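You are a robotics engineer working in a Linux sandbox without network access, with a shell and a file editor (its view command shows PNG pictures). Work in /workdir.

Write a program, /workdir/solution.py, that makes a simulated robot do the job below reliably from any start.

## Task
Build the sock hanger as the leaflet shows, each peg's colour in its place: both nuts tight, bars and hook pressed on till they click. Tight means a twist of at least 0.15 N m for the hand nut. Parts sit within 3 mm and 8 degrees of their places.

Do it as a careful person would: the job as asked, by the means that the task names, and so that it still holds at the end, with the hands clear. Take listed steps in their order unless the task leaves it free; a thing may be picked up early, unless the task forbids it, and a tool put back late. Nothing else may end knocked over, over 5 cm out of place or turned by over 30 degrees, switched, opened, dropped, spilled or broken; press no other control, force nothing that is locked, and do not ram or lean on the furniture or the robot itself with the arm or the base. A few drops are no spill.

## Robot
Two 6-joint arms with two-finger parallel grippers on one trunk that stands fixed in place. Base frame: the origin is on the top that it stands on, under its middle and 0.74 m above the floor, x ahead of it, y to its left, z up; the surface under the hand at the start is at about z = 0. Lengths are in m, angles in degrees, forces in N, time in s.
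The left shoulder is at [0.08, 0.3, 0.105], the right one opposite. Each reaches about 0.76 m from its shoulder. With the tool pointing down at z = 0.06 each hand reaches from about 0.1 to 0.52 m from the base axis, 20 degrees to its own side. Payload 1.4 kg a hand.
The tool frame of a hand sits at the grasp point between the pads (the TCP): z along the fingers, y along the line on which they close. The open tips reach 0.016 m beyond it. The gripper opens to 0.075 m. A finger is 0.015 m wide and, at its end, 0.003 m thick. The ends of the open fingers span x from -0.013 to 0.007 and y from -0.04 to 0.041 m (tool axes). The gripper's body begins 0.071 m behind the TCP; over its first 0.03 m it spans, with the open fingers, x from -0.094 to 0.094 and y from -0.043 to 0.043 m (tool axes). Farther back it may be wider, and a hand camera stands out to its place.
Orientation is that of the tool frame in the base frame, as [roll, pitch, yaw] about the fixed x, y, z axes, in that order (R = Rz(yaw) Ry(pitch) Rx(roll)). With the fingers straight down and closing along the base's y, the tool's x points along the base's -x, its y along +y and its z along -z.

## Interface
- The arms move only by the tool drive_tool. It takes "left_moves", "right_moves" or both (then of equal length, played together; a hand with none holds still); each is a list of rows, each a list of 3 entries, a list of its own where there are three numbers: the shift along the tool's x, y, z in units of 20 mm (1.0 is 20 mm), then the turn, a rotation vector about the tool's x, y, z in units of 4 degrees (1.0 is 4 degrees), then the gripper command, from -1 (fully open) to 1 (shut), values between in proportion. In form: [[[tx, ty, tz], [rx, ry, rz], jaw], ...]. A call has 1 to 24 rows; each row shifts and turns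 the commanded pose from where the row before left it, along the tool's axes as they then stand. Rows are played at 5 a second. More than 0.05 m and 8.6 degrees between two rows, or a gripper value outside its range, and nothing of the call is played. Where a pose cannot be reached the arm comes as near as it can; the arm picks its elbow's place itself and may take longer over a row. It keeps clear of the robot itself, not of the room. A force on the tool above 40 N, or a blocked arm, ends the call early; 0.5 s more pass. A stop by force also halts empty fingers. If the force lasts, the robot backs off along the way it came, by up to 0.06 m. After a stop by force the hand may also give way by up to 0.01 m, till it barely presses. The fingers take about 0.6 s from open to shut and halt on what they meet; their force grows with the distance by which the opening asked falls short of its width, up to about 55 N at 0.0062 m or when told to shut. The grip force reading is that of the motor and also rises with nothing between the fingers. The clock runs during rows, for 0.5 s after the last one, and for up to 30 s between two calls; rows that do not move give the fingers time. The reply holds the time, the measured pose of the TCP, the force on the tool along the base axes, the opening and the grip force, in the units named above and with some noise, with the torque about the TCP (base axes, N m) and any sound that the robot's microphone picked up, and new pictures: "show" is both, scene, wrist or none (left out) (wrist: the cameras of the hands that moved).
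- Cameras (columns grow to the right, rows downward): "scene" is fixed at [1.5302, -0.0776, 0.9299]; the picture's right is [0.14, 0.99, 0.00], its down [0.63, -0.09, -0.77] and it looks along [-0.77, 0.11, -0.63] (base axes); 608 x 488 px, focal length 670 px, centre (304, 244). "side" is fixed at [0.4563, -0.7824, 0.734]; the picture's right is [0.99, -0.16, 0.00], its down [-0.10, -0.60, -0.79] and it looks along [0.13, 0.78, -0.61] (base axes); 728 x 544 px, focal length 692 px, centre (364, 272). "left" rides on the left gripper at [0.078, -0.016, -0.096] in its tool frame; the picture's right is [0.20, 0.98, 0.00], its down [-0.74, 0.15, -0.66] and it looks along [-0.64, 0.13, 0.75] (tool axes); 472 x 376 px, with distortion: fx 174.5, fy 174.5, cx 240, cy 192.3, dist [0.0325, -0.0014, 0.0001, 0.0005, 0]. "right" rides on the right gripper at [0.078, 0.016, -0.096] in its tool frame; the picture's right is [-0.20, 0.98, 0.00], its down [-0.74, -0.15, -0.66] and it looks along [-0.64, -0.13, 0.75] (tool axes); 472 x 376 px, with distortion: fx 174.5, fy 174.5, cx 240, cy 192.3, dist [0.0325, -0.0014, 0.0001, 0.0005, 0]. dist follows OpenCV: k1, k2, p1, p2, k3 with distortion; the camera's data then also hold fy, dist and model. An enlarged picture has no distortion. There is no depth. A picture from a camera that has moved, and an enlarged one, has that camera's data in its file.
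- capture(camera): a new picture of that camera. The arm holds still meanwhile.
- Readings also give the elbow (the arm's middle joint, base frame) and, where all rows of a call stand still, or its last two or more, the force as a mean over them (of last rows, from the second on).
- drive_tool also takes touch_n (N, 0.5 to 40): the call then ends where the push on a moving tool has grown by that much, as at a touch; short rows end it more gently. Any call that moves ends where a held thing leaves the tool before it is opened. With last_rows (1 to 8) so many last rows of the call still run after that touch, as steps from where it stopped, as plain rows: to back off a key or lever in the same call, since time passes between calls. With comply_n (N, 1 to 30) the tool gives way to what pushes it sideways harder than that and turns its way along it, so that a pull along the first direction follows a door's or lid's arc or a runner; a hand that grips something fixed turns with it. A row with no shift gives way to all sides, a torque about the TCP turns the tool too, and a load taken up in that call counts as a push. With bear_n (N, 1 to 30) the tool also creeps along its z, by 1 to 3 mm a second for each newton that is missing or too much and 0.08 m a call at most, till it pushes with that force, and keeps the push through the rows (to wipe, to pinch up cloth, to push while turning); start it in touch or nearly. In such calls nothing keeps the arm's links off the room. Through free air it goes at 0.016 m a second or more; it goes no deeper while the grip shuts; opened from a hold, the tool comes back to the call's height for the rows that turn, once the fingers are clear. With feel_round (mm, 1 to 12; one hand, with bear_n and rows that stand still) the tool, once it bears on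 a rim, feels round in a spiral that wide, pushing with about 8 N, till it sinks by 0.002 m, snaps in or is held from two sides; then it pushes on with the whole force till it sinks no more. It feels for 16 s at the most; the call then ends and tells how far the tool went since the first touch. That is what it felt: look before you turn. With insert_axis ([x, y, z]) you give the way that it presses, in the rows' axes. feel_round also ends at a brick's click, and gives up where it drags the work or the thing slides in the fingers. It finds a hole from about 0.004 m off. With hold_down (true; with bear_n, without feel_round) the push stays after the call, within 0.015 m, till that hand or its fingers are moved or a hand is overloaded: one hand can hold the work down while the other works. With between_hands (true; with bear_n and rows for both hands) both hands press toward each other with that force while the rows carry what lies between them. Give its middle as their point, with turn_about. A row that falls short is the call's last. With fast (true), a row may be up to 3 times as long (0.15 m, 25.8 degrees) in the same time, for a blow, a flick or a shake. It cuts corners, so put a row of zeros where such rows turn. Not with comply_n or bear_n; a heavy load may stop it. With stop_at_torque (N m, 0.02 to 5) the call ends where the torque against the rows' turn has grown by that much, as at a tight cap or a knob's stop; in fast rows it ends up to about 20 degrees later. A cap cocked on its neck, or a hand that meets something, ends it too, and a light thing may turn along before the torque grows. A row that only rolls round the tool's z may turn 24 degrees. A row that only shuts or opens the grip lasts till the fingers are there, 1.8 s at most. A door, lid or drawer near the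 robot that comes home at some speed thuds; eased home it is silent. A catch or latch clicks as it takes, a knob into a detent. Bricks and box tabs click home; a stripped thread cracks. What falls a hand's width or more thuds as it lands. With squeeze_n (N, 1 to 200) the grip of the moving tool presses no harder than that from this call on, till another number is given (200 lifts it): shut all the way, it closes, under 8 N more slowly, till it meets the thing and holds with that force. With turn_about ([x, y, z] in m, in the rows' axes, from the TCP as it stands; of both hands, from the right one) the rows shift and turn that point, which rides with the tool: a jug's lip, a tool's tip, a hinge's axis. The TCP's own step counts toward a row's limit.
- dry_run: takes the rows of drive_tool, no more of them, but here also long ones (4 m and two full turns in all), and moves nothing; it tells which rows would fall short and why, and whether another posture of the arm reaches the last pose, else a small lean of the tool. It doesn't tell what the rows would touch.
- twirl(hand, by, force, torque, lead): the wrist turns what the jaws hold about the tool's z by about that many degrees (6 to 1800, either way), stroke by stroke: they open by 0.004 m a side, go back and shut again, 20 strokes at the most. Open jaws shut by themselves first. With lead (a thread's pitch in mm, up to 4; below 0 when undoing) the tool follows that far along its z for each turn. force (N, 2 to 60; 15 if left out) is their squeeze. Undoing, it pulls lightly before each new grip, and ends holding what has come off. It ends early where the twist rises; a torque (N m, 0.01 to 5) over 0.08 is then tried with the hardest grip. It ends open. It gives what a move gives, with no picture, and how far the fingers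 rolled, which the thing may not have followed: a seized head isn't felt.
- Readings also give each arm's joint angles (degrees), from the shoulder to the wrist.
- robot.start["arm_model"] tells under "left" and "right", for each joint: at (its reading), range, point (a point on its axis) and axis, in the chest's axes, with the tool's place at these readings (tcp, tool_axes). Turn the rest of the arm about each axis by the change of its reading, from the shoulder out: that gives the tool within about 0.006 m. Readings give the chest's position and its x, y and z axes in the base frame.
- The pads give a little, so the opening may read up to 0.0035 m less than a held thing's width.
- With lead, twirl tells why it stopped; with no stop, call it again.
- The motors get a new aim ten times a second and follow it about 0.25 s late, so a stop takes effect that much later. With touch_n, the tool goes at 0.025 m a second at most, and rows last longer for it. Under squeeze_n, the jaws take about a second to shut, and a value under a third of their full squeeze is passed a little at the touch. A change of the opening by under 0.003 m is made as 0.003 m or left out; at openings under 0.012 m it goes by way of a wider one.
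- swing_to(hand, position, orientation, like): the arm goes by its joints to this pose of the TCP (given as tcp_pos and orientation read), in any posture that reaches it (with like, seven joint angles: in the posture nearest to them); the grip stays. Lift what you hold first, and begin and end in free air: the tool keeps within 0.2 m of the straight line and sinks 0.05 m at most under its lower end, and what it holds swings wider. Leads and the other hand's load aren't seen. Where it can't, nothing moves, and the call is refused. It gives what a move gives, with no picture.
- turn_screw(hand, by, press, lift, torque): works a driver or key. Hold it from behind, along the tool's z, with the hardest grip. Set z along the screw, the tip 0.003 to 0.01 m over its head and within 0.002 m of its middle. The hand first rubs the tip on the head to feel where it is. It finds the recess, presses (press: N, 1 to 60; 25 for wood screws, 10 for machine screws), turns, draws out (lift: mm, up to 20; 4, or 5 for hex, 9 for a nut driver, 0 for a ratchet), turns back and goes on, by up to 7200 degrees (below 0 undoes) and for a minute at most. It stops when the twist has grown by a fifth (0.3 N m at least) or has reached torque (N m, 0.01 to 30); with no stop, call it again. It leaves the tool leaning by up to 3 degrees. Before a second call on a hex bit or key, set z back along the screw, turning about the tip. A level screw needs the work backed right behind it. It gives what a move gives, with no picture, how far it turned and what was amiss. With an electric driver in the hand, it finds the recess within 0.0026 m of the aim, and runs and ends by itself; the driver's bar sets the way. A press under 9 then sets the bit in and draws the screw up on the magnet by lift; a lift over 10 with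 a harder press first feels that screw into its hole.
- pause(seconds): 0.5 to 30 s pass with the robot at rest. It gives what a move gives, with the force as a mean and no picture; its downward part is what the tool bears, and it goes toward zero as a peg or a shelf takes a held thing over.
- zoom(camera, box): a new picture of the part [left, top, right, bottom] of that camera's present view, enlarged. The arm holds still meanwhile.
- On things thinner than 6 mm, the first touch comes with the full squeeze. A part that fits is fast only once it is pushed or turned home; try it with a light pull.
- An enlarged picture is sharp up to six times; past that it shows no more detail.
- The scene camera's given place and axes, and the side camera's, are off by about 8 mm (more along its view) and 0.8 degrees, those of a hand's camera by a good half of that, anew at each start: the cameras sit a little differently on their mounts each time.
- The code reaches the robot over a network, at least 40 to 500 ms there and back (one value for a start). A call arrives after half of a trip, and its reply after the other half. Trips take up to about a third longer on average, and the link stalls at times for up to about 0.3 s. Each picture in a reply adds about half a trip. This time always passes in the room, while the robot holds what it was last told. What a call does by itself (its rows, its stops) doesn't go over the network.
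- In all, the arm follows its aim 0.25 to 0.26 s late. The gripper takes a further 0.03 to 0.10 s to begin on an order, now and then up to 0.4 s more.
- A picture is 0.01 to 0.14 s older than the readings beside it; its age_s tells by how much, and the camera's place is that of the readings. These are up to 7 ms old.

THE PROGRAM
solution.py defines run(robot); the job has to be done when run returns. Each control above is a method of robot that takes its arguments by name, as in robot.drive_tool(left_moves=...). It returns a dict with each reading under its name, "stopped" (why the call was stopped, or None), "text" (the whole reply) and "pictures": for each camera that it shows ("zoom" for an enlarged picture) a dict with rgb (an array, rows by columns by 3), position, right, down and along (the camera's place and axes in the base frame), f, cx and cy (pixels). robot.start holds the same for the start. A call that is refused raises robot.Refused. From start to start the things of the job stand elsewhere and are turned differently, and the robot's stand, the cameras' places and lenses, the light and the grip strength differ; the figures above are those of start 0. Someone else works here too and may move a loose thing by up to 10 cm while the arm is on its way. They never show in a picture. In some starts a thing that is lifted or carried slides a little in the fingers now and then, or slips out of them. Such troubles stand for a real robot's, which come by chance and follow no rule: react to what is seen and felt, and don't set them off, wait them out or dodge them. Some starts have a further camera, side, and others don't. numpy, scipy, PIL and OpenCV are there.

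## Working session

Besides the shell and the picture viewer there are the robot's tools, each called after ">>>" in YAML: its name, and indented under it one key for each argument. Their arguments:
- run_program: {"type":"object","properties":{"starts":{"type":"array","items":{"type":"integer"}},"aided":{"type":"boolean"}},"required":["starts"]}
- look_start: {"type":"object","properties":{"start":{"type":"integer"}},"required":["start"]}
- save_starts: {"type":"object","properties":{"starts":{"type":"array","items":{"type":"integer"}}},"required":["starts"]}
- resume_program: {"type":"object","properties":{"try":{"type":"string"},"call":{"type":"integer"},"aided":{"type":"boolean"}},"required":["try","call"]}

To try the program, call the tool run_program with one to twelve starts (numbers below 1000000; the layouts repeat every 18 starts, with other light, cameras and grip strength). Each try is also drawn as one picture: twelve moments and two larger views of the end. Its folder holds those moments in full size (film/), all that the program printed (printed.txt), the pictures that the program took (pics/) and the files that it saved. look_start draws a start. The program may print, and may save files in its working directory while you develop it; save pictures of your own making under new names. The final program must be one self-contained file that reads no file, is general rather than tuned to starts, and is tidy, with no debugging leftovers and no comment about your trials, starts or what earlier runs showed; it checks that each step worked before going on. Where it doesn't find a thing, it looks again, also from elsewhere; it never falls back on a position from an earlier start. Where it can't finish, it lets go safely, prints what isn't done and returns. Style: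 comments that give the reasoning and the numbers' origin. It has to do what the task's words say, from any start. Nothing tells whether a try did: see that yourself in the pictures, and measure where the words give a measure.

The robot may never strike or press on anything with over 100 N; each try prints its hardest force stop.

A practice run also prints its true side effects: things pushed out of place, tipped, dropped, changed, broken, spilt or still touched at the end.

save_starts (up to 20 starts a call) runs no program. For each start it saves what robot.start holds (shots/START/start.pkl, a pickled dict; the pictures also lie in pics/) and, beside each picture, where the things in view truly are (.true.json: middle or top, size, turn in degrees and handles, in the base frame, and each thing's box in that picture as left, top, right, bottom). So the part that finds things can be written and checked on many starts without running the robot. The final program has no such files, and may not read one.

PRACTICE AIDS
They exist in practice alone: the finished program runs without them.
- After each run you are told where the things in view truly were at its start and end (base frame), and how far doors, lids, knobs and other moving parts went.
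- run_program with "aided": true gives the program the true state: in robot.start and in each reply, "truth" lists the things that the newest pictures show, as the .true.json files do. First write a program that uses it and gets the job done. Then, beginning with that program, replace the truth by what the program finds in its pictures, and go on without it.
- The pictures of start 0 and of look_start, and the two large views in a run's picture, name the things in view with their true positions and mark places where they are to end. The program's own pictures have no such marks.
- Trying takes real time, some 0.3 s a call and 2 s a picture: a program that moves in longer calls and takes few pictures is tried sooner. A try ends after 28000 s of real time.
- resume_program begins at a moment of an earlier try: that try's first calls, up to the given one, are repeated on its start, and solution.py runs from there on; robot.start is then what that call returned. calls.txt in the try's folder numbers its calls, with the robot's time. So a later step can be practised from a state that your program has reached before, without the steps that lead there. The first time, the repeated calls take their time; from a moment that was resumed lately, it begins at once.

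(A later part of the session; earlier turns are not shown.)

```bash
cd /workdir; cat src/70_cell.py; cat dev/leaf4.py
```

```text
# ---------------------------------------------------------------- the workplace

def cube(middle, half):
    return np.asarray(middle) + np.array(list(np.ndindex(2, 2, 2))) * 2 * np.asarray(half) - half


def spaced(path, step):
    """The same path of joints in even steps."""
    done = np.r_[0, np.cumsum(np.linalg.norm(np.diff(path, axis=0) * (1, 1, 1, 0.6, 0.6, 0.4), axis=1) + 1e-9)]
    marks = np.linspace(0, done[-1], int(done[-1] / step) + 3)
    return np.transpose([np.interp(marks, done, column) for column in path.T])


def relaxed(path, faults):
    """Bends a path, like a taut string, away from where it has faults (Gauss-Newton)."""
    for turn in range(26):
        path = spaced(path, max(5 - 0.17 * turn, 2.2 - 0.02 * turn) * DEG)
        trials = path[1:-1, None] + 0.002 * np.eye(7, 6, -1)
        miss = faults(trials.reshape(-1, 6)).reshape(len(trials), 7, -1) + 4 * MM
        if turn > 15 and miss.max() < 2.5 * MM:
            break
        weight = (miss[:, :1] > 0) / np.sqrt(1 + np.sum(miss[:, :1] > 0, 2, keepdims=True))
        rates = (miss[:, 1:] - miss[:, :1]) / 0.002 * weight
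        bend = np.diff(np.eye(len(path)), 2, axis=0)
        tension = 0.002 * np.kron(bend.T @ bend + 0.01 * np.eye(len(path)), np.eye(6))[6:-6, 6:-6]
        pull = (rates @ (miss[:, :1] * weight).transpose(0, 2, 1)).ravel() + 0.002 * (bend.T @ bend @ path)[1:-1].ravel()
        step = np.linalg.solve(block_diag(*(rates @ rates.transpose(0, 2, 1))) + tension + 0.001 * np.eye(len(pull)), pull)
        path[1:-1] -= np.clip(step, -5 * DEG, 5 * DEG).reshape(-1, 6)
    return path


class Cell:
    """All that is known of the workplace, with the means to look at it and to move in it."""

    # Postures in which an arm is well out of the other one's way.
    HOME = {'left': np.array([-6, -25, 75, 76, 0, 0]) * DEG, 'right': np.array([-45, 20, 55, 80, 0, 0]) * DEG}

    def __init__(self, robot):
        self.robot, pictures = robot, robot.start['pictures']
        self.arms = [Arm(robot, side) for side in ('left', 'right')]
        self.fixed = [Camera(name, pictures[name], Frame(camera_pose(pictures[name]), spread((8, 8, 14), 0.8)))
                      for name in ('scene', 'side') if name in pictures]
        self.stand = [Frame(np.eye(4), shape=TRUNK_SHAPE, name='trunk')] + [arm.foot for arm in self.arms]
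        self.things, self.random = [], np.random.default_rng(0)
        self.missed = []  # things that are being looked for, and may yet be where they were

    def add(self, name, T, parent=ROOM):
        self.things.append(Frame(T, None, parent, SHAPES[name], name))
        return self.things[-1]

    def other(self, arm):
        return self.arms[arm is self.arms[0]]

    def kit(self):
        return [thing for thing in self.things if thing.name != 'leaflet']

    def scene(self):
        return self.things + self.stand + [body for arm in self.arms for body in arm.bodies()]

    # --- looking

    def snap(self, camera, points=None):
        """An enlarged picture of the region that holds these points (the whole view if left out)."""
        arm = next((arm for arm in self.arms if arm.camera is camera), None)
        if arm and crook(arm.q) < 40 * DEG:
            self.robot.pause(seconds=0.8)  # an outstretched arm quivers after a move
        box = [0, 0, *map(int, camera.size)] if points is None else camera.box_round(points)
        picture = self.robot.zoom(camera=camera.name, box=box)['pictures']['zoom']
        if arm:
            q = arm.kin.joints(camera_pose(picture) @ inv(arm.told_mount))
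            arm.set_joints(q if np.all(np.abs(q - arm.q) < 2 * DEG) else arm.q)
        return View(picture, camera.frame)

    def refit_tray(self):
        """The tray slides a little under side loads, and more if something catches on it."""
        region = apply(self.tray.T, cube((0, 0, 0.06), (0.3, 0.12, 0.06)))
        views = [self.snap(camera, region) for camera in self.fixed]
        for doubt, tries in ((4, 1), (15, 4), (40, 6)):
            self.tray.cov = standing(doubt, doubt / 4)
            fit = Fit(views, self.kit(), self.scene(), [self.tray]).solve(tries)
            say('tray', pose_step(fit.priors[0], self.tray.T) * MMD)
            if fit.agrees():
                return
            fit.undo()

    def fit(self, shots, free, bodies, attempts=4):
        """Takes pictures (each shot is a camera and a region), and fits the `free` frames to them, and with
        these the cameras and hands concerned. If the views don't bear that out, it waits till all is still
        and tries harder with new ones, then looks whether the tray has slid, then doubts the hands."""
        views = [self.snap(*shot) for shot in shots]
        eyes = [view.eye for view in views]
        arms = {arm: arm.cov for arm in self.arms if any(arm.hand in frame.chain() for frame in eyes + bodies)}
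        free = [arm.hand for arm in arms] + [camera.frame for camera in self.fixed if camera.frame in eyes] + free
        unsure = any(np.trace(arm.hand.cov[:3, :3]) > (8 * MM) ** 2 for arm in arms)
        for attempt in range(attempts if arms else 2):
            if attempt == 1:
                self.robot.pause(seconds=1.5)
                views = [self.snap(*shot) for shot in shots]
            if attempt == 2:
                self.refit_tray()
            if attempt == 3:
                views = views + [self.snap(arm.camera) for arm in arms if arm.camera.frame in eyes]
                for arm in arms:
                    arm.trust(arm.cov + arm.first_cov)
            fit = Fit(views, bodies, self.scene(), free).solve(5 if attempt or unsure else 1)
            if fit.agrees():
                return fit
            fit.undo()
        for arm, cov in arms.items():
            arm.trust(cov)
        return fit

    def keep(self, fit, body=None, least=0.4):
        """Undoes a fit that is not borne out or doesn't show the body. Else the hands and the fixed cameras
        are calibrated by it, though not beyond some tenths of a millimetre, as the shapes have their faults."""
        if not (fit.agrees() and fit.shows(body, least)):
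            fit.undo()
            return False
        for arm in self.arms:
            if arm.hand in fit.free:
                info = np.linalg.inv(fit.cov_of(arm.hand) + spread(0.25, 0.1)) + 0.02 * np.linalg.inv(arm.hand.cov)
                arm.learn_place(fit.priors[fit.free.index(arm.hand)], np.linalg.inv(info))
        for camera in self.fixed:
            if camera.frame in fit.free:
                camera.frame.cov = fit.cov_of(camera.frame) + spread((0.3, 0.3, 1), 0.02)
        return True

    def find_mount(self, arm):
        """The fingers, open and nearly shut, show where the camera truly sits on the hand."""
        for opening in (FULL_OPENING, 0.02):
            arm.set_jaws(opening)
            tips = np.concatenate([apply(finger.world(), cube((-0.02, 0, -0.012), (0.032, 0.014, 0.034))) for finger in arm.fingers])
            fit = Fit([self.snap(arm.camera, tips)], arm.fingers, self.scene(), [arm.camera.frame]).solve()
            if fit.support()[0] < 0.4:
                fit.undo()
                return False
            arm.camera.frame.cov = fit.cov + spread(0.4, 0.1)
        return True

    # --- moving

    def gaps(self, arm, joints, opening, ignore=(), load=None, reach=0.03):
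        """The gap from each point of an arm and its load to all else, for a batch of true joints."""
        tools, links = arm.layout(joints)
        skin = arm.skin(opening)
        if load is not None:
            skin = np.r_[skin, apply(load.T, SKINS[load.name])]
        points = skin @ tools[:, :3, :3].transpose(0, 2, 1) + tools[:, None, :3, 3]
        shoulder, upper = links[:, :1], unit(links[:, 3:4] - links[:, :1])
        along = np.clip(np.sum((points - shoulder) * upper, 2, keepdims=True), 0, UPPER_ARM)
        own = np.linalg.norm(points - shoulder - along * upper, axis=2) - LINK_RADIUS - 8 * MM
        of_skin = np.minimum(np.minimum(points[..., 2], own), reach)
        of_links = np.full(links.shape[:2], reach + LINK_RADIUS)
        low, high = points.min(1), points.max(1)
        for body in self.scene() + self.missed:
            if body in ignore or body is arm.load or body in arm.bodies():
                continue
            T = body.world()
            corners = apply(T, cube(body.shape.middle, (body.shape.high - body.shape.low) / 2))
            near = np.nonzero(np.all((high > corners.min(0) - reach) & (low < corners.max(0) + reach), 1))[0]
            if len(near):
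                of_skin[near] = np.minimum(of_skin[near], body.shape.gap(apply(inv(T), points[near]), reach))
            if body is not arm.foot and corners[:, 2].max() > 0.135:
                of_links = np.minimum(of_links, body.shape.gap(apply(inv(T), links), reach + LINK_RADIUS))
        if load is not None and load.shape.radius > 0.15:
            T = tools @ load.T
            of_links = np.minimum(of_links, load.shape.gap((links - T[:, None, :3, 3]) @ T[:, :3, :3], reach + LINK_RADIUS))
        return np.c_[of_skin, of_links - LINK_RADIUS]

    def route(self, arm, goal, opening, room, lean=math.pi):
        """A path of true joints that keeps `room` from things (near its ends, what these have)
        and leans the hand by no more than `lean`; None if none is found."""
        start = arm.joints()
        ends = np.array([start, goal])
        had, tips = self.gaps(arm, ends, opening, load=arm.load, reach=room), arm.kin.tool(ends)
        least, play = np.minimum(had.min(0) - MM, 4 * MM), min(4 * DEG, *arm.kin.margin(ends))

        def faults(joints):
            """By how much each demand is missed, in metres or, for angles, as an arc of 0.2 m."""
            tools = arm.kin.tool(joints)
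            away = np.linalg.norm(tools[:, None, :3, 3] - tips[:, :3, 3], axis=2)
            need = np.minimum(room, (had.min(1) - 4 * MM + 0.12 * away).min(1))
            leaning = np.arccos(np.clip((tools[:, :3, :3] @ tips[0, 2, :3])[:, 2], -1, 1))
            return np.c_[np.maximum(need[:, None], least) - self.gaps(arm, joints, opening, load=arm.load, reach=room + 6 * MM),
                         0.2 * (leaning - lean), 0.2 * (play - 2 * DEG - arm.kin.margin(joints))]

        # Drawing the shoulder back raises the hand from any posture.
        arches = [np.array([start, start - back, goal - back, goal]) for back in np.outer((0, 6, 12, 22), np.eye(6)[1] * DEG)]
        for k, arch in enumerate(arches + arches[::-1]):
            path = spaced(arch if k < len(arches) else relaxed(arch, faults), 1.5 * DEG)
            if all(faults(path[i::5]).max() < max(MM, (k - 3) * max(1.2 * MM, 0.13 * had.min())) for i in range(min(5, len(path)))):
                return path
        return None

    def draw_back(self, arm):
        """Draws a load out from under things, level and toward the wrist, if that way is free."""
        T = shift(*-0.06 * unit((arm.hand.T[:3, 2] + 0.3 * (arm.hand.T[:3, 3] - arm.kin.base)) * (1, 1, 0))) @ arm.hand.T
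        path = arm.line(arm.hand.T, T)
        free = arm.load is not None and arm.kin.margin(path).min() > 0 and self.gaps(arm, path[1:], arm.width, load=arm.load).min() > MM
        if free:
            arm.slide(T, 0.4)
        return free

    def travel(self, arm, T, opening=None, pace=1.0, room=0.018, lean=math.pi):
        goal = arm.joints(T) if np.ndim(T) == 2 else T
        if arm.kin.margin(goal) < -3 * DEG:
            raise Trouble(f'out of the {arm.side} arm\'s reach')
        for attempt in range(4):
            path = self.route(arm, goal, max(arm.width, opening or 0), room, lean)
            if path is not None:
                break
            if attempt == 3 or not self.draw_back(arm):
                raise Trouble(f'no free way for the {arm.side} arm')
        if opening is not None:
            arm.jaw = 1 - 2 * opening / FULL_OPENING
        reply = arm.follow(path, pace)
        if reply['stopped']:
            raise Trouble(f'the {arm.side} arm was stopped: {reply["stopped"]}')

    def rest(self, arm):
        if np.abs(arm.joints() - self.HOME[arm.side]).max() > 3 * DEG:
            self.travel(arm, self.HOME[arm.side])
"""Plans and routes of the leaflet's moves, offline."""
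import sys,glob,io
exec(open('/workdir/dev/replay.py').read())
np.set_printoptions(precision=0,suppress=True,linewidth=200)
def leg(c,goals,relays=()):
    arm=c.arms[0]
    ends=[Station(ROOM,T,0.045,cost=2*k) for k,T in enumerate(goals)]
    with contextlib.redirect_stdout(io.StringIO()): way=c.plan([c.leaflet],ends,HOLDS['leaflet'],arms=[arm])
    if len(way)==1: return 'NO PLAN',None
    cost,_,start,hold,end=way
    L=c.leaflet.world(); q=[arm.joints(T)/DEG for T in (L@hold.hover,L@hold.T,end.goal@hold.T,end.goal@hold.hover)]
    h=inv(LEAFLET_BOARD)@hold.T
    out=f'c{cost:.1f} e{ends.index(end)} t{180-lean_of(h)/DEG:.0f} x{h[0,3]*1e3:.0f} fold {np.array([abs(a[3])+abs(a[4]) for a in q])} crook {np.array([a[2]-13.8 for a in q])}'
    if ROUTE:
        put(c.arms[1],c.HOME['right']); t=time.process_time()
        ok=c.route(arm,arm.joints(L@hold.hover),0.045,0.018) is not None
        put(arm,shift(z=.03)@L@hold.T,0.003); c.leaflet.T,c.leaflet.parent,arm.load=inv(hold.T),arm.hand,c.leaflet
        ok2=c.route(arm,arm.joints(shift(z=.06)@end.goal@hold.T),0.003,0.025,18*DEG) is not None
        c.leaflet.parent,arm.load=ROOM,None
        out+=f' {ok:d}{ok2:d} {time.process_time()-t:.0f}s'
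    return out,end.goal
ROUTE=len(sys.argv)>1
if len(sys.argv)>2: exec(sys.argv[2])
for RUN in ['runs/045_start%d'%k for k in (0,1,3,4,7,8,11,12,15,16,17)]+['runs/044_start%d'%k for k in (2,5,9,10,13,14)]:
    c=replay(RUN,'read'); a,parked=leg(c,c.parking())
    c=replay(RUN,'over'); c.leaflet.T=c.parking()[0] if parked is None else parked
    straighter = pose(rot_z(-0.5 * yaw_of(inv(c.tray.T) @ c.leaflet_home)))
    b,_=leg(c,[c.leaflet_home, c.leaflet_home @ shift(y=-0.09) @ straighter @ shift(y=0.09)])
    print(RUN[9:].ljust(8),a,'||',b,flush=True)
```

```bash
cd /workdir; cat src/40_kinematics.py; cat src/60_arm.py
```

```text
# ---------------------------------------------------------------- kinematics

# Link lengths (m), worked out from the joint axes in arm_model.
SHOULDER, UPPER_ARM, FOREARM, WRIST = 0.02, 0.264, 0.25224, 0.0739
FOREARM_BEND = 13.76 * DEG
TCP_FROM_WRIST = np.array([0.044, 0.0, 0.1664])


def turns(axis, angles):
    """Rotation matrices about x, y or z (0, 1, 2) for an array of angles."""
    out = np.zeros(np.shape(angles) + (3, 3))
    i, j = (axis + 1) % 3, (axis + 2) % 3
    out[..., axis, axis] = 1
    out[..., i, i] = out[..., j, j] = np.cos(angles)
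    out[..., j, i], out[..., i, j] = np.sin(angles), -np.sin(angles)
    return out


def poses(rot, pos):
    rot, pos = np.asarray(rot), np.asarray(pos, float)
    out = np.zeros(np.broadcast_shapes(rot.shape[:-2], pos.shape[:-1]) + (4, 4))
    out[..., :3, :3], out[..., :3, 3], out[..., 3, 3] = rot, pos, 1
    return out


def pointing(heading, tilt, roll=0.0):
    """Tool axes for fingers that lean out of the vertical by `tilt`, toward `heading`."""
    return turns(2, heading) @ turns(1, np.pi - np.asarray(tilt)) @ turns(2, roll)


def crook(q):
    """How far the elbow is from straight."""
    return q[..., 2] - FOREARM_BEND


class Kinematics:
    """Joint vectors hold the six real joints (radians): swing, shoulder, elbow, wrist pitch,
    wrist yaw and roll, signed alike for both arms. All methods take batches."""

    REAL = [0, 1, 3, 4, 5, 6]
    ZERO = np.array([0, 0, 0, 0, 90, 0])

    def __init__(self, model, chest):
        mirror = np.sign(model['axis'][0][2])
        self.signs = np.array([mirror, 1, 1, 1, mirror, mirror])
        self.base = np.add(chest, [*model['point'][0][:2], model['point'][1][2]]).round(3)
        self.low, self.high = np.sort([self.from_reading(side) for side in np.transpose(model['range'])], 0)

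    def from_reading(self, angles):
        return (np.asarray(angles, float)[self.REAL] - self.ZERO) * self.signs * DEG

    def to_reading(self, q):
        return np.insert(q / DEG * self.signs + self.ZERO, 2, 0.0).tolist()

    def chain(self, q):
        """The tool's pose, a point on each joint's axis, and each axis."""
        q = np.moveaxis(np.asarray(q, float), -1, 0)
        swing = turns(2, q[0])
        links = [swing @ turns(1, a) for a in (q[1], q[1] + q[2] - FOREARM_BEND, q[1] + q[2] + q[3])]
        points = [self.base + 0 * swing[..., 0], self.base + SHOULDER * swing[..., 0]]
        for link, length in zip(links, (UPPER_ARM, FOREARM, WRIST)):
            points.append(points[-1] + length * link[..., 2])
        rot = links[2] @ turns(0, q[4]) @ turns(2, q[5])
        axes = [swing[..., 2]] + 3 * [swing[..., 1]] + [links[2][..., 0], rot[..., 2]]
        return poses(rot, points[-1] + rot @ TCP_FROM_WRIST), np.stack(points + points[-1:], -2), np.stack(axes, -2)

    def tool(self, q):
        return self.chain(q)[0]

    def jacobian(self, q, point=None):
        """Shift of a point on the tool (the TCP if left out) and turn, per radian of each joint."""
        T, points, axes = self.chain(q)
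        return np.r_[np.cross(axes, (T[:3, 3] if point is None else point) - points).T, axes.T]

    def joints(self, T):
        """The elbow-up posture for a tool pose; NaN where the arm is too short."""
        rot = T[..., :3, :3]
        wrist = T[..., :3, 3] - rot @ TCP_FROM_WRIST - self.base
        swing = np.arctan2(wrist[..., 1], wrist[..., 0])
        rot = turns(2, -swing) @ rot
        pitch = np.arctan2(rot[..., 0, 2], rot[..., 2, 2]) % (2 * math.pi)
        yaw, roll = -np.arcsin(np.clip(rot[..., 1, 2], -1, 1)), np.arctan2(rot[..., 1, 0], rot[..., 1, 1])
        out = np.hypot(wrist[..., 0], wrist[..., 1]) - SHOULDER - WRIST * np.sin(pitch)
        up = wrist[..., 2] - WRIST * np.cos(pitch)
        cosine = (out ** 2 + up ** 2 - UPPER_ARM ** 2 - FOREARM ** 2) / (2 * UPPER_ARM * FOREARM)
        bend = np.arccos(np.where(np.abs(cosine) < 1, cosine, np.nan))
        shoulder = np.arctan2(out, up) - np.arctan2(FOREARM * np.sin(bend), UPPER_ARM + FOREARM * np.cos(bend))
        elbow = bend + FOREARM_BEND
        return np.stack([swing, shoulder, elbow, pitch - shoulder - elbow, yaw, roll], -1)

    def margin(self, q):
        """How far the nearest joint is from its stop (radians). A straight elbow counts as one, and so does
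        the wrist's fold: where its pitch and yaw add up to over 145 degrees, the pitch stays short of its aim."""
        fold = np.abs(q[..., 3:5]).sum(-1)
        room = np.minimum(np.minimum(q - self.low, self.high - q).min(-1), np.minimum(crook(q) - 12 * DEG, 142 * DEG - fold))
        return np.nan_to_num(room, nan=-1.0)


# ---------------------------------------------------------------- the arms

class Trouble(Exception):
    """A step did not work out."""


class Camera:
    def __init__(self, name, picture, frame):
        self.name, self.frame = name, frame
        self.f, self.centre = picture['f'], np.array([picture['cx'], picture['cy']])
        self.size = np.array(np.shape(picture['rgb'])[1::-1])

    def box_round(self, points):
        """The part of the picture that holds these points, in the picture's own shape."""
        local = apply(inv(self.frame.world()), points)
        pixels = np.clip(self.centre + self.f * local[:, :2] / np.maximum(local[:, 2:], 0.01), 0, self.size)
        half = self.size / 2 * np.clip(np.max(np.ptp(pixels, axis=0) / self.size), 1 / 6, 1)
        middle = np.clip((pixels.min(0) + pixels.max(0)) / 2, half, self.size - half)
        return [int(round(v)) for v in (*(middle - half), *(middle + half))]


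class Arm:
    """Joint vectors come in three kinds: as aimed (`aim`), as read (`q`), and as they truly are.
    Friction parts the first two; offsets, sag and play part the last two."""

    STIFFNESS = np.array([80, 80, 80, 10, 10, 10])  # N m a radian, from pressing on the mat
    MASSES = np.array([1.3, 0.85, 0.8, 0.8])  # kg, rough: the three links and the hand
    # How far a joint's aim is ahead of it, when it comes to rest going back and going forth.
    LAG = np.array([[-0.25, -1.3, -0.7, -0.64, -0.37, -0.25], [0.25, 0.75, 0.42, 0.22, 0.31, 0.25]]) * DEG
    BAND = (LAG[1] - LAG[0]) / 2
    SCATTER = np.array([0.1, 0.13, 0.4, 0.38, 0.1, 0.1]) * DEG  # how much that differs from move to move
    BASE, OFFSET, SAG, SLACK, PLAY = (slice(i, i + 6) for i in range(0, 30, 6))
    SLACK_SIZE = np.array([0.135, 0.01, 0.01, 0.01, 0.06, 0.05]) * DEG  # weight takes it up in the middle joints
    PLAY_SIZE = np.array([0.1, 0.15, 0.2, 0.3, 0.25, 0.25]) * DEG
    ERROR_SIZES = np.r_[np.array([14, 8, 4]) * MM, np.array([0.4, 0.5, 1]) * DEG, np.array([0.5, 0.7, 0.7, 3, 1.8, 2.8]) * DEG,
                        np.array([0.01, 0.1, 0.15, 0.8, 0.8, 0.8]) * DEG, 0.5 * SLACK_SIZE, PLAY_SIZE]

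    def __init__(self, robot, side):
        start, self.robot, self.side = robot.start, robot, side
        self.kin = Kinematics(start['arm_model'][side], start['chest position'])
        if side == 'right':
            self.kin.low[0] = -48 * DEG  # any farther, the hand is past the table's edge, among things that aren't mapped
        self.errors, self.slack = np.zeros(30), np.zeros(6)
        self.errors[self.SLACK] = self.SLACK_SIZE
        self.errors[self.SAG] = np.array([0, 0.1, 0.15, 0.6, 0.6, 0.6]) * DEG
        self.lag, self.lag_var = self.LAG.copy(), np.tile(0.3 * self.BAND, (2, 1)) ** 2

        self.hand = Frame(self.tool_reading(start), name=side)
        self.told_mount = inv(self.hand.T) @ camera_pose(start['pictures'][side])
        self.camera = Camera(side, start['pictures'][side], Frame(self.told_mount.copy(), spread(5, 0.5), self.hand))
        self.palm = Frame(np.eye(4), None, self.hand, palm_shape(self.told_mount), 'palm')
        self.palm_skin = self.palm.shape.skin(16 * MM)
        self.extremes = np.concatenate([self.palm.shape.solids[0].corners[4:], self.palm.shape.solids[-1].corners[::2]])
        self.fingers = [Frame(np.eye(4), None, self.hand, FINGER_SHAPES[s], 'finger') for s in (-1, 1)]
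        self.links = [Frame(np.eye(4), shape=shape, name='link') for shape in LINK_SHAPES]
        self.foot = Frame(shift(*self.kin.base), shape=FOOT_SHAPE, name='foot')
        self.aim, self.jaw, self.load, self.held = None, -1.0, None, 0.0
        self.bear()

        # The hand is degrees off its reading; yet pointing down straight ahead, its tips are off by millimetres only.
        self.q = self.seen_at = self.kin.joints(self.hand.T) * (0, 1, 1, 1, 0, 0)
        cov, rates = np.diag(self.ERROR_SIZES ** 2), self.error_rates()[:3]
        self.cov = self.first_cov = cov - cov @ rates.T @ np.linalg.solve(rates @ cov @ rates.T + (7 * MM) ** 2 * np.eye(3), rates @ cov)
        self.strayed = 0.0
        self.read(start)

    def bodies(self):
        return [self.palm] + self.fingers + self.links

    # --- where the hand truly is

    def bear(self, force=(0, 0, 0), point=(0, 0, 0)):
        """From now on the joints are aimed so as to stand a force (base axes) at a point of the tool."""
        self.outer = np.array(force, float), np.array(point, float)

    def outer_torques(self, q):
        force, point = self.outer
        return force @ self.kin.jacobian(q, apply(self.kin.tool(q), point))[:3]

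    def strength(self, q, point):
        """How hard a point of the tool can press down. A joint that is aimed 23 degrees past its place
        counts as blocked, and the robot stops at 40 N, which its reading reaches some newtons early."""
        levers = self.kin.jacobian(q, apply(self.kin.tool(q), point))[2]
        return min(34.0, 20 * DEG / np.abs(levers / self.STIFFNESS).max())

    def torques(self, q):
        T, points, axes = self.kin.chain(q)
        centres = np.r_[(points[1:4] + points[2:5]) / 2, [apply(T, (-0.035, 0, -0.1))]]
        weights = np.einsum('jk,jmk->jm', axes, np.cross(centres - points[:, None], -9.81 * UP)) * self.MASSES
        return np.sum(weights * (np.arange(4) >= np.array([0, 0, 1, 2, 3, 3])[:, None]), 1) + self.outer_torques(q)

    def bend(self, q, way=0):
        """True joints less read ones. In its gear's slack a joint lags the way that it last went."""
        return (self.errors[self.OFFSET] + self.errors[self.PLAY] + self.errors[self.SAG] * self.torques(q)
                - self.errors[self.SLACK] * np.where(way, way, self.slack))

    def base(self):
        return step_pose(shift(*self.kin.base), self.errors[self.BASE]) @ shift(*-self.kin.base)

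    def joints(self, tools=None):
        """True joints for true tool poses (the present one if left out)."""
        return self.kin.joints(inv(self.base()) @ (self.hand.T if tools is None else tools))

    def reading_for(self, true, way=0):
        return true - self.bend(true - self.bend(self.q), way)

    def error_rates(self):
        """How the hand moves, along its own axes, with each of the errors."""
        true = self.q + self.bend(self.q)
        T, J = self.kin.tool(true), self.kin.jacobian(true)
        base = np.eye(6)
        base[:3, 3:] = np.cross(np.eye(3), T[:3, 3] - self.kin.base).T
        return np.kron(np.eye(2), T[:3, :3].T) @ np.c_[base, J, J * self.torques(self.q), -J * self.slack, J]

    def set_joints(self, q):
        # What the other errors leave over holds for some 20 degrees round the posture of the last look.
        strayed = max(self.strayed, np.abs(q - self.seen_at).max())
        scale = np.ones(30)
        scale[self.PLAY] = kept = math.exp((self.strayed - strayed) / (20 * DEG))
        moved = np.abs(q - self.q).max() > 0.1 * DEG
        self.errors, self.cov, self.strayed = self.errors * scale, self.cov * np.outer(scale, scale), strayed
        self.cov[self.PLAY, self.PLAY] += np.diag(self.PLAY_SIZE ** 2) * (1 - kept ** 2 + 0.04 * moved)
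        self.slack = np.clip(self.slack + (q - self.q) / self.SLACK_SIZE, -1, 1)
        self.q = q
        self.place()

    def place(self):
        T, points, axes = self.kin.chain(self.q + self.bend(self.q))
        H = self.error_rates()
        self.hand.T, self.hand.cov = self.base() @ T, H @ self.cov @ H.T + spread(0.05, 0.02)
        for link, a, b in zip(self.links, points[1:], points[2:]):
            link.T = self.base() @ pose(np.c_[np.cross(axes[1], unit(b - a)), axes[1], unit(b - a)], a)

    def learn_place(self, before, cov):
        """Takes a fitted pose of the hand (it was thought at `before`) into the errors."""
        gain = self.cov @ self.error_rates().T @ np.linalg.inv(self.hand.cov)
        fitted = self.hand.T
        self.cov = self.cov - gain @ (self.hand.cov - cov) @ gain.T
        self.errors = self.errors + gain @ pose_step(before, fitted)
        self.place()
        self.errors[self.PLAY] += np.nan_to_num(self.joints(fitted) - self.joints())
        self.seen_at, self.strayed = self.q, 0.0
        self.place()

    def trust(self, cov):
        self.cov = cov
        self.place()

    def tool_reading(self, reply):
        angles = Rotation.from_euler('xyz', reply[self.side + '_orientation'], degrees=True)
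        return pose(angles.as_matrix(), reply[self.side + '_tcp_pos'])

    def read(self, reply):
        # The tool's pose is told ten times finer than the joint angles are.
        q = self.kin.joints(self.tool_reading(reply))
        told = self.kin.from_reading(reply[self.side + '_joint angles'])
        self.set_joints(q if np.all(np.abs(q - told) < 0.5 * DEG) else told)
        self.width, self.force = reply[self.side + '_grip_width'], np.array(reply[self.side + '_wrist_force'])
        self.torque = np.array(reply[self.side + '_wrist_torque'])
        for finger, side in zip(self.fingers, (-1, 1)):
            finger.T = shift(y=side * self.width / 2)

    # --- the arm as an obstacle

    def skin(self, opening):
        return np.concatenate([self.palm_skin] + [FINGER_SKINS[s] + (0, s * opening / 2, 0) for s in (-1, 1)])

    def layout(self, joints):
        """Tool poses, and points along the links, for a batch of true joints."""
        tools, points, _ = self.kin.chain(joints)
        parts = np.linspace(0, 1, 6)[:, None, None, None]
        along = points[:, 1:4] + parts * (points[:, 2:5] - points[:, 1:4])
        return self.base() @ tools, apply(self.base(), np.moveaxis(along, 0, 1).reshape(len(tools), -1, 3))

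    # --- moving

    def raised(self, T, height):
        """A tool pose lifted by the shoulder alone. Unlike a straight lift, this is never out of reach."""
        out, base = unit((apply(T, -TCP_FROM_WRIST) - self.kin.base) * (1, 1, 0)), shift(*self.kin.base)
        return base @ pose(rot_exp(np.cross(out, UP) * height / (out @ (T[:3, 3] - self.kin.base)))) @ inv(base) @ T

    def hover(self, T, back=8 * MM):
        """Where the open fingers are clear of what they hold at T; a finger that is underneath has to be drawn out."""
        return T @ shift(z=-0.03) if abs(T[2, 1]) > 0.45 else self.raised(T @ shift(z=-back), 0.022)

    def aim_for(self, q, way=0):
        """The aim that brings the readings to q, for joints that come moving this way (-1, 0 or 1)."""
        back, forth = self.lag
        return q + (back + forth + way * (forth - back)) / 2 - self.outer_torques(q) / self.STIFFNESS

    def learn_lag(self, before, way):
        """Each joint that was sent one way shows how far it trails that way (a Kalman filter for each)."""
        self.lag_var += min(1.0, 0.003 + np.abs(self.q - before).max() / (60 * DEG)) * (0.15 * self.BAND) ** 2
        if self.aim is not None:
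            gain = self.lag_var / (self.lag_var + self.SCATTER ** 2) * (np.array([[-1], [1]]) == way)
            miss = np.clip(self.aim - self.aim_for(self.q, way), -3 * self.SCATTER, 3 * self.SCATTER)
            self.lag = np.clip(self.lag + gain * miss, self.LAG - self.BAND, self.LAG + self.BAND)
            self.lag_var *= 1 - gain

    def swing(self, aim):
        """Sets the joints' aim outright, whatever it was before."""
        T = self.kin.tool(aim)
        reply = self.robot.swing_to(hand=self.side, position=T[:3, 3].tolist(), like=self.kin.to_reading(aim),
                                    orientation=Rotation.from_matrix(T[:3, :3]).as_euler('xyz', degrees=True).tolist())
        self.aim = aim
        return self.took(reply)

    def regain_aim(self):
        """Rows start from the aim, so a lost one is set anew; failing that, it is close to the readings."""
        if self.aim is None:
            with contextlib.suppress(self.robot.Refused):
                self.swing(self.aim_for(self.q))
        if self.aim is None:
            self.aim = self.aim_for(self.q)

    def took(self, reply):
        self.read(reply)
        if reply['stopped'] or any(key.startswith(self.side + ' hand out of reach') for key in reply):
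            self.aim = None  # the robot has changed the aim, and doesn't tell to what
        if self.load is not None and ('left the tool' in str(reply['stopped']) or self.width < min(2 * MM, self.held - MM)):
            part, self.load = self.load, None
            part.T, part.parent = part.world(), ROOM
            self.bear()
            raise Trouble(f'the {part.name} slipped from the fingers')
        return reply

    def nudge(self, T, free=True):
        """One step to a tool pose, each joint aimed past its mark by what friction holds back.
        A joint that is right already is aimed at its place, where friction keeps it."""
        true = self.joints(T)
        if self.kin.margin(true) < -6 * DEG:
            raise Trouble(f'out of the {self.side} arm\'s reach')
        before, step = self.q, self.reading_for(true) - self.q
        way = np.sign(step) * (np.abs(step) > 0.3 * self.SCATTER)
        try:
            reply = self.swing(self.aim_for(self.reading_for(true, way), way))
        except self.robot.Refused as refusal:
            raise Trouble(f'the {self.side} arm would not move ({refusal})')
        self.learn_lag(before, way * free)
        return reply

    def settle(self, T, within=1.5 * MM, tries=6):
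        """Nudges till the TCP is this close to a pose along each axis; every step scatters a little."""
        for _ in range(tries):
            turn = np.linalg.norm(pose_step(self.hand.T, T)[3:])
            if np.all(np.abs(T[:3, 3] - self.hand.T[:3, 3]) < within) and turn < 1.5 * DEG:
                break
            self.nudge(T)

    def play(self, aims, **options):
        """Plays joint aims as rows; an aim that is the present one holds still."""
        self.regain_aim()
        aims = list(aims)
        while True:
            tools = self.kin.tool(np.array([self.aim] + aims))
            steps = [np.round(pose_step(a, b), 9) for a, b in zip(tools, tools[1:])]
            long = [np.linalg.norm(s[:3]) > 0.049 or np.linalg.norm(s[3:]) > 8.5 * DEG for s in steps]
            if not any(long):
                break
            i = long.index(True)
            aims.insert(i, (([self.aim] + aims)[i] + aims[i]) / 2)
        rows = [[(s[:3] / 0.02).tolist(), (s[3:] / (4 * DEG)).tolist(), float(self.jaw)] for s in steps]
        for first in range(0, len(rows), 24):
            try:
                reply = self.robot.drive_tool(**{self.side + '_moves': rows[first:first + 24]}, **options)
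            except self.robot.Refused as refusal:
                raise Trouble(f'the {self.side} arm would not move ({refusal})')
            self.aim = aims[:first + 24][-1]
            self.took(reply)
            if self.aim is None:
                break
        return reply

    def follow(self, path, pace=1.0, free=True, **options):
        """Goes along a dense path of true joints, easing in and out."""
        tools = self.kin.tool(path)
        steps = np.array([pose_step(a, b) for a, b in zip(tools, tools[1:])])
        cost = np.maximum(np.linalg.norm(steps[:, :3], axis=1) / 0.038, np.linalg.norm(steps[:, 3:], axis=1) / (6.5 * DEG))
        done = np.r_[0, np.cumsum(np.maximum(cost, np.abs(np.diff(path, axis=0)).max(1) / (9 * DEG)) + 1e-9)] / pace
        count = 2
        while True:
            speed = np.minimum(1, np.minimum(0.45 * np.arange(1, count + 1), 0.3 * np.arange(count, 0, -1)))
            if speed.sum() >= done[-1]:
                break
            count += 1
        marks = np.cumsum(speed) / speed.sum() * done[-1]
        before, way, aims = self.q, np.zeros(6), []
        stuck = before
        for true in np.transpose([np.interp(marks, done, column) for column in path.T]):
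            want = self.reading_for(true)
            way = np.where(np.abs(want - stuck) > 0.15 * DEG, np.sign(want - stuck), way)
            stuck = np.where(np.abs(want - stuck) > 0.15 * DEG, want, stuck)
            aims.append(np.clip(self.aim_for(self.reading_for(true, way), way), self.kin.low, self.kin.high))
        reply = self.play(aims, **options)
        self.slack = np.where(way, way, self.slack)
        self.place()
        self.learn_lag(before, way * free)
        return reply

    def line(self, A, B):
        """True joints along the straight way between two tool poses."""
        step = pose_step(A, B)
        count = int(max(np.linalg.norm(step[:3]) / 0.012, np.linalg.norm(step[3:]) / (3 * DEG))) + 2
        return self.joints(np.array([step_pose(A, part * step) for part in np.linspace(0, 1, count)]))

    def slide(self, T, pace=0.6, **options):
        path = self.line(self.hand.T, T)
        if self.kin.margin(path).min() < -6 * DEG:
            raise Trouble(f'out of the {self.side} arm\'s reach')
        return self.follow(path, pace, **options)

    def set_jaws(self, opening, squeeze=None):
        self.jaw = float(np.clip(1 - 2 * opening / FULL_OPENING, -1, 1))
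        self.regain_aim()
        return self.play([self.aim], **({'squeeze_n': squeeze} if squeeze else {}))
```

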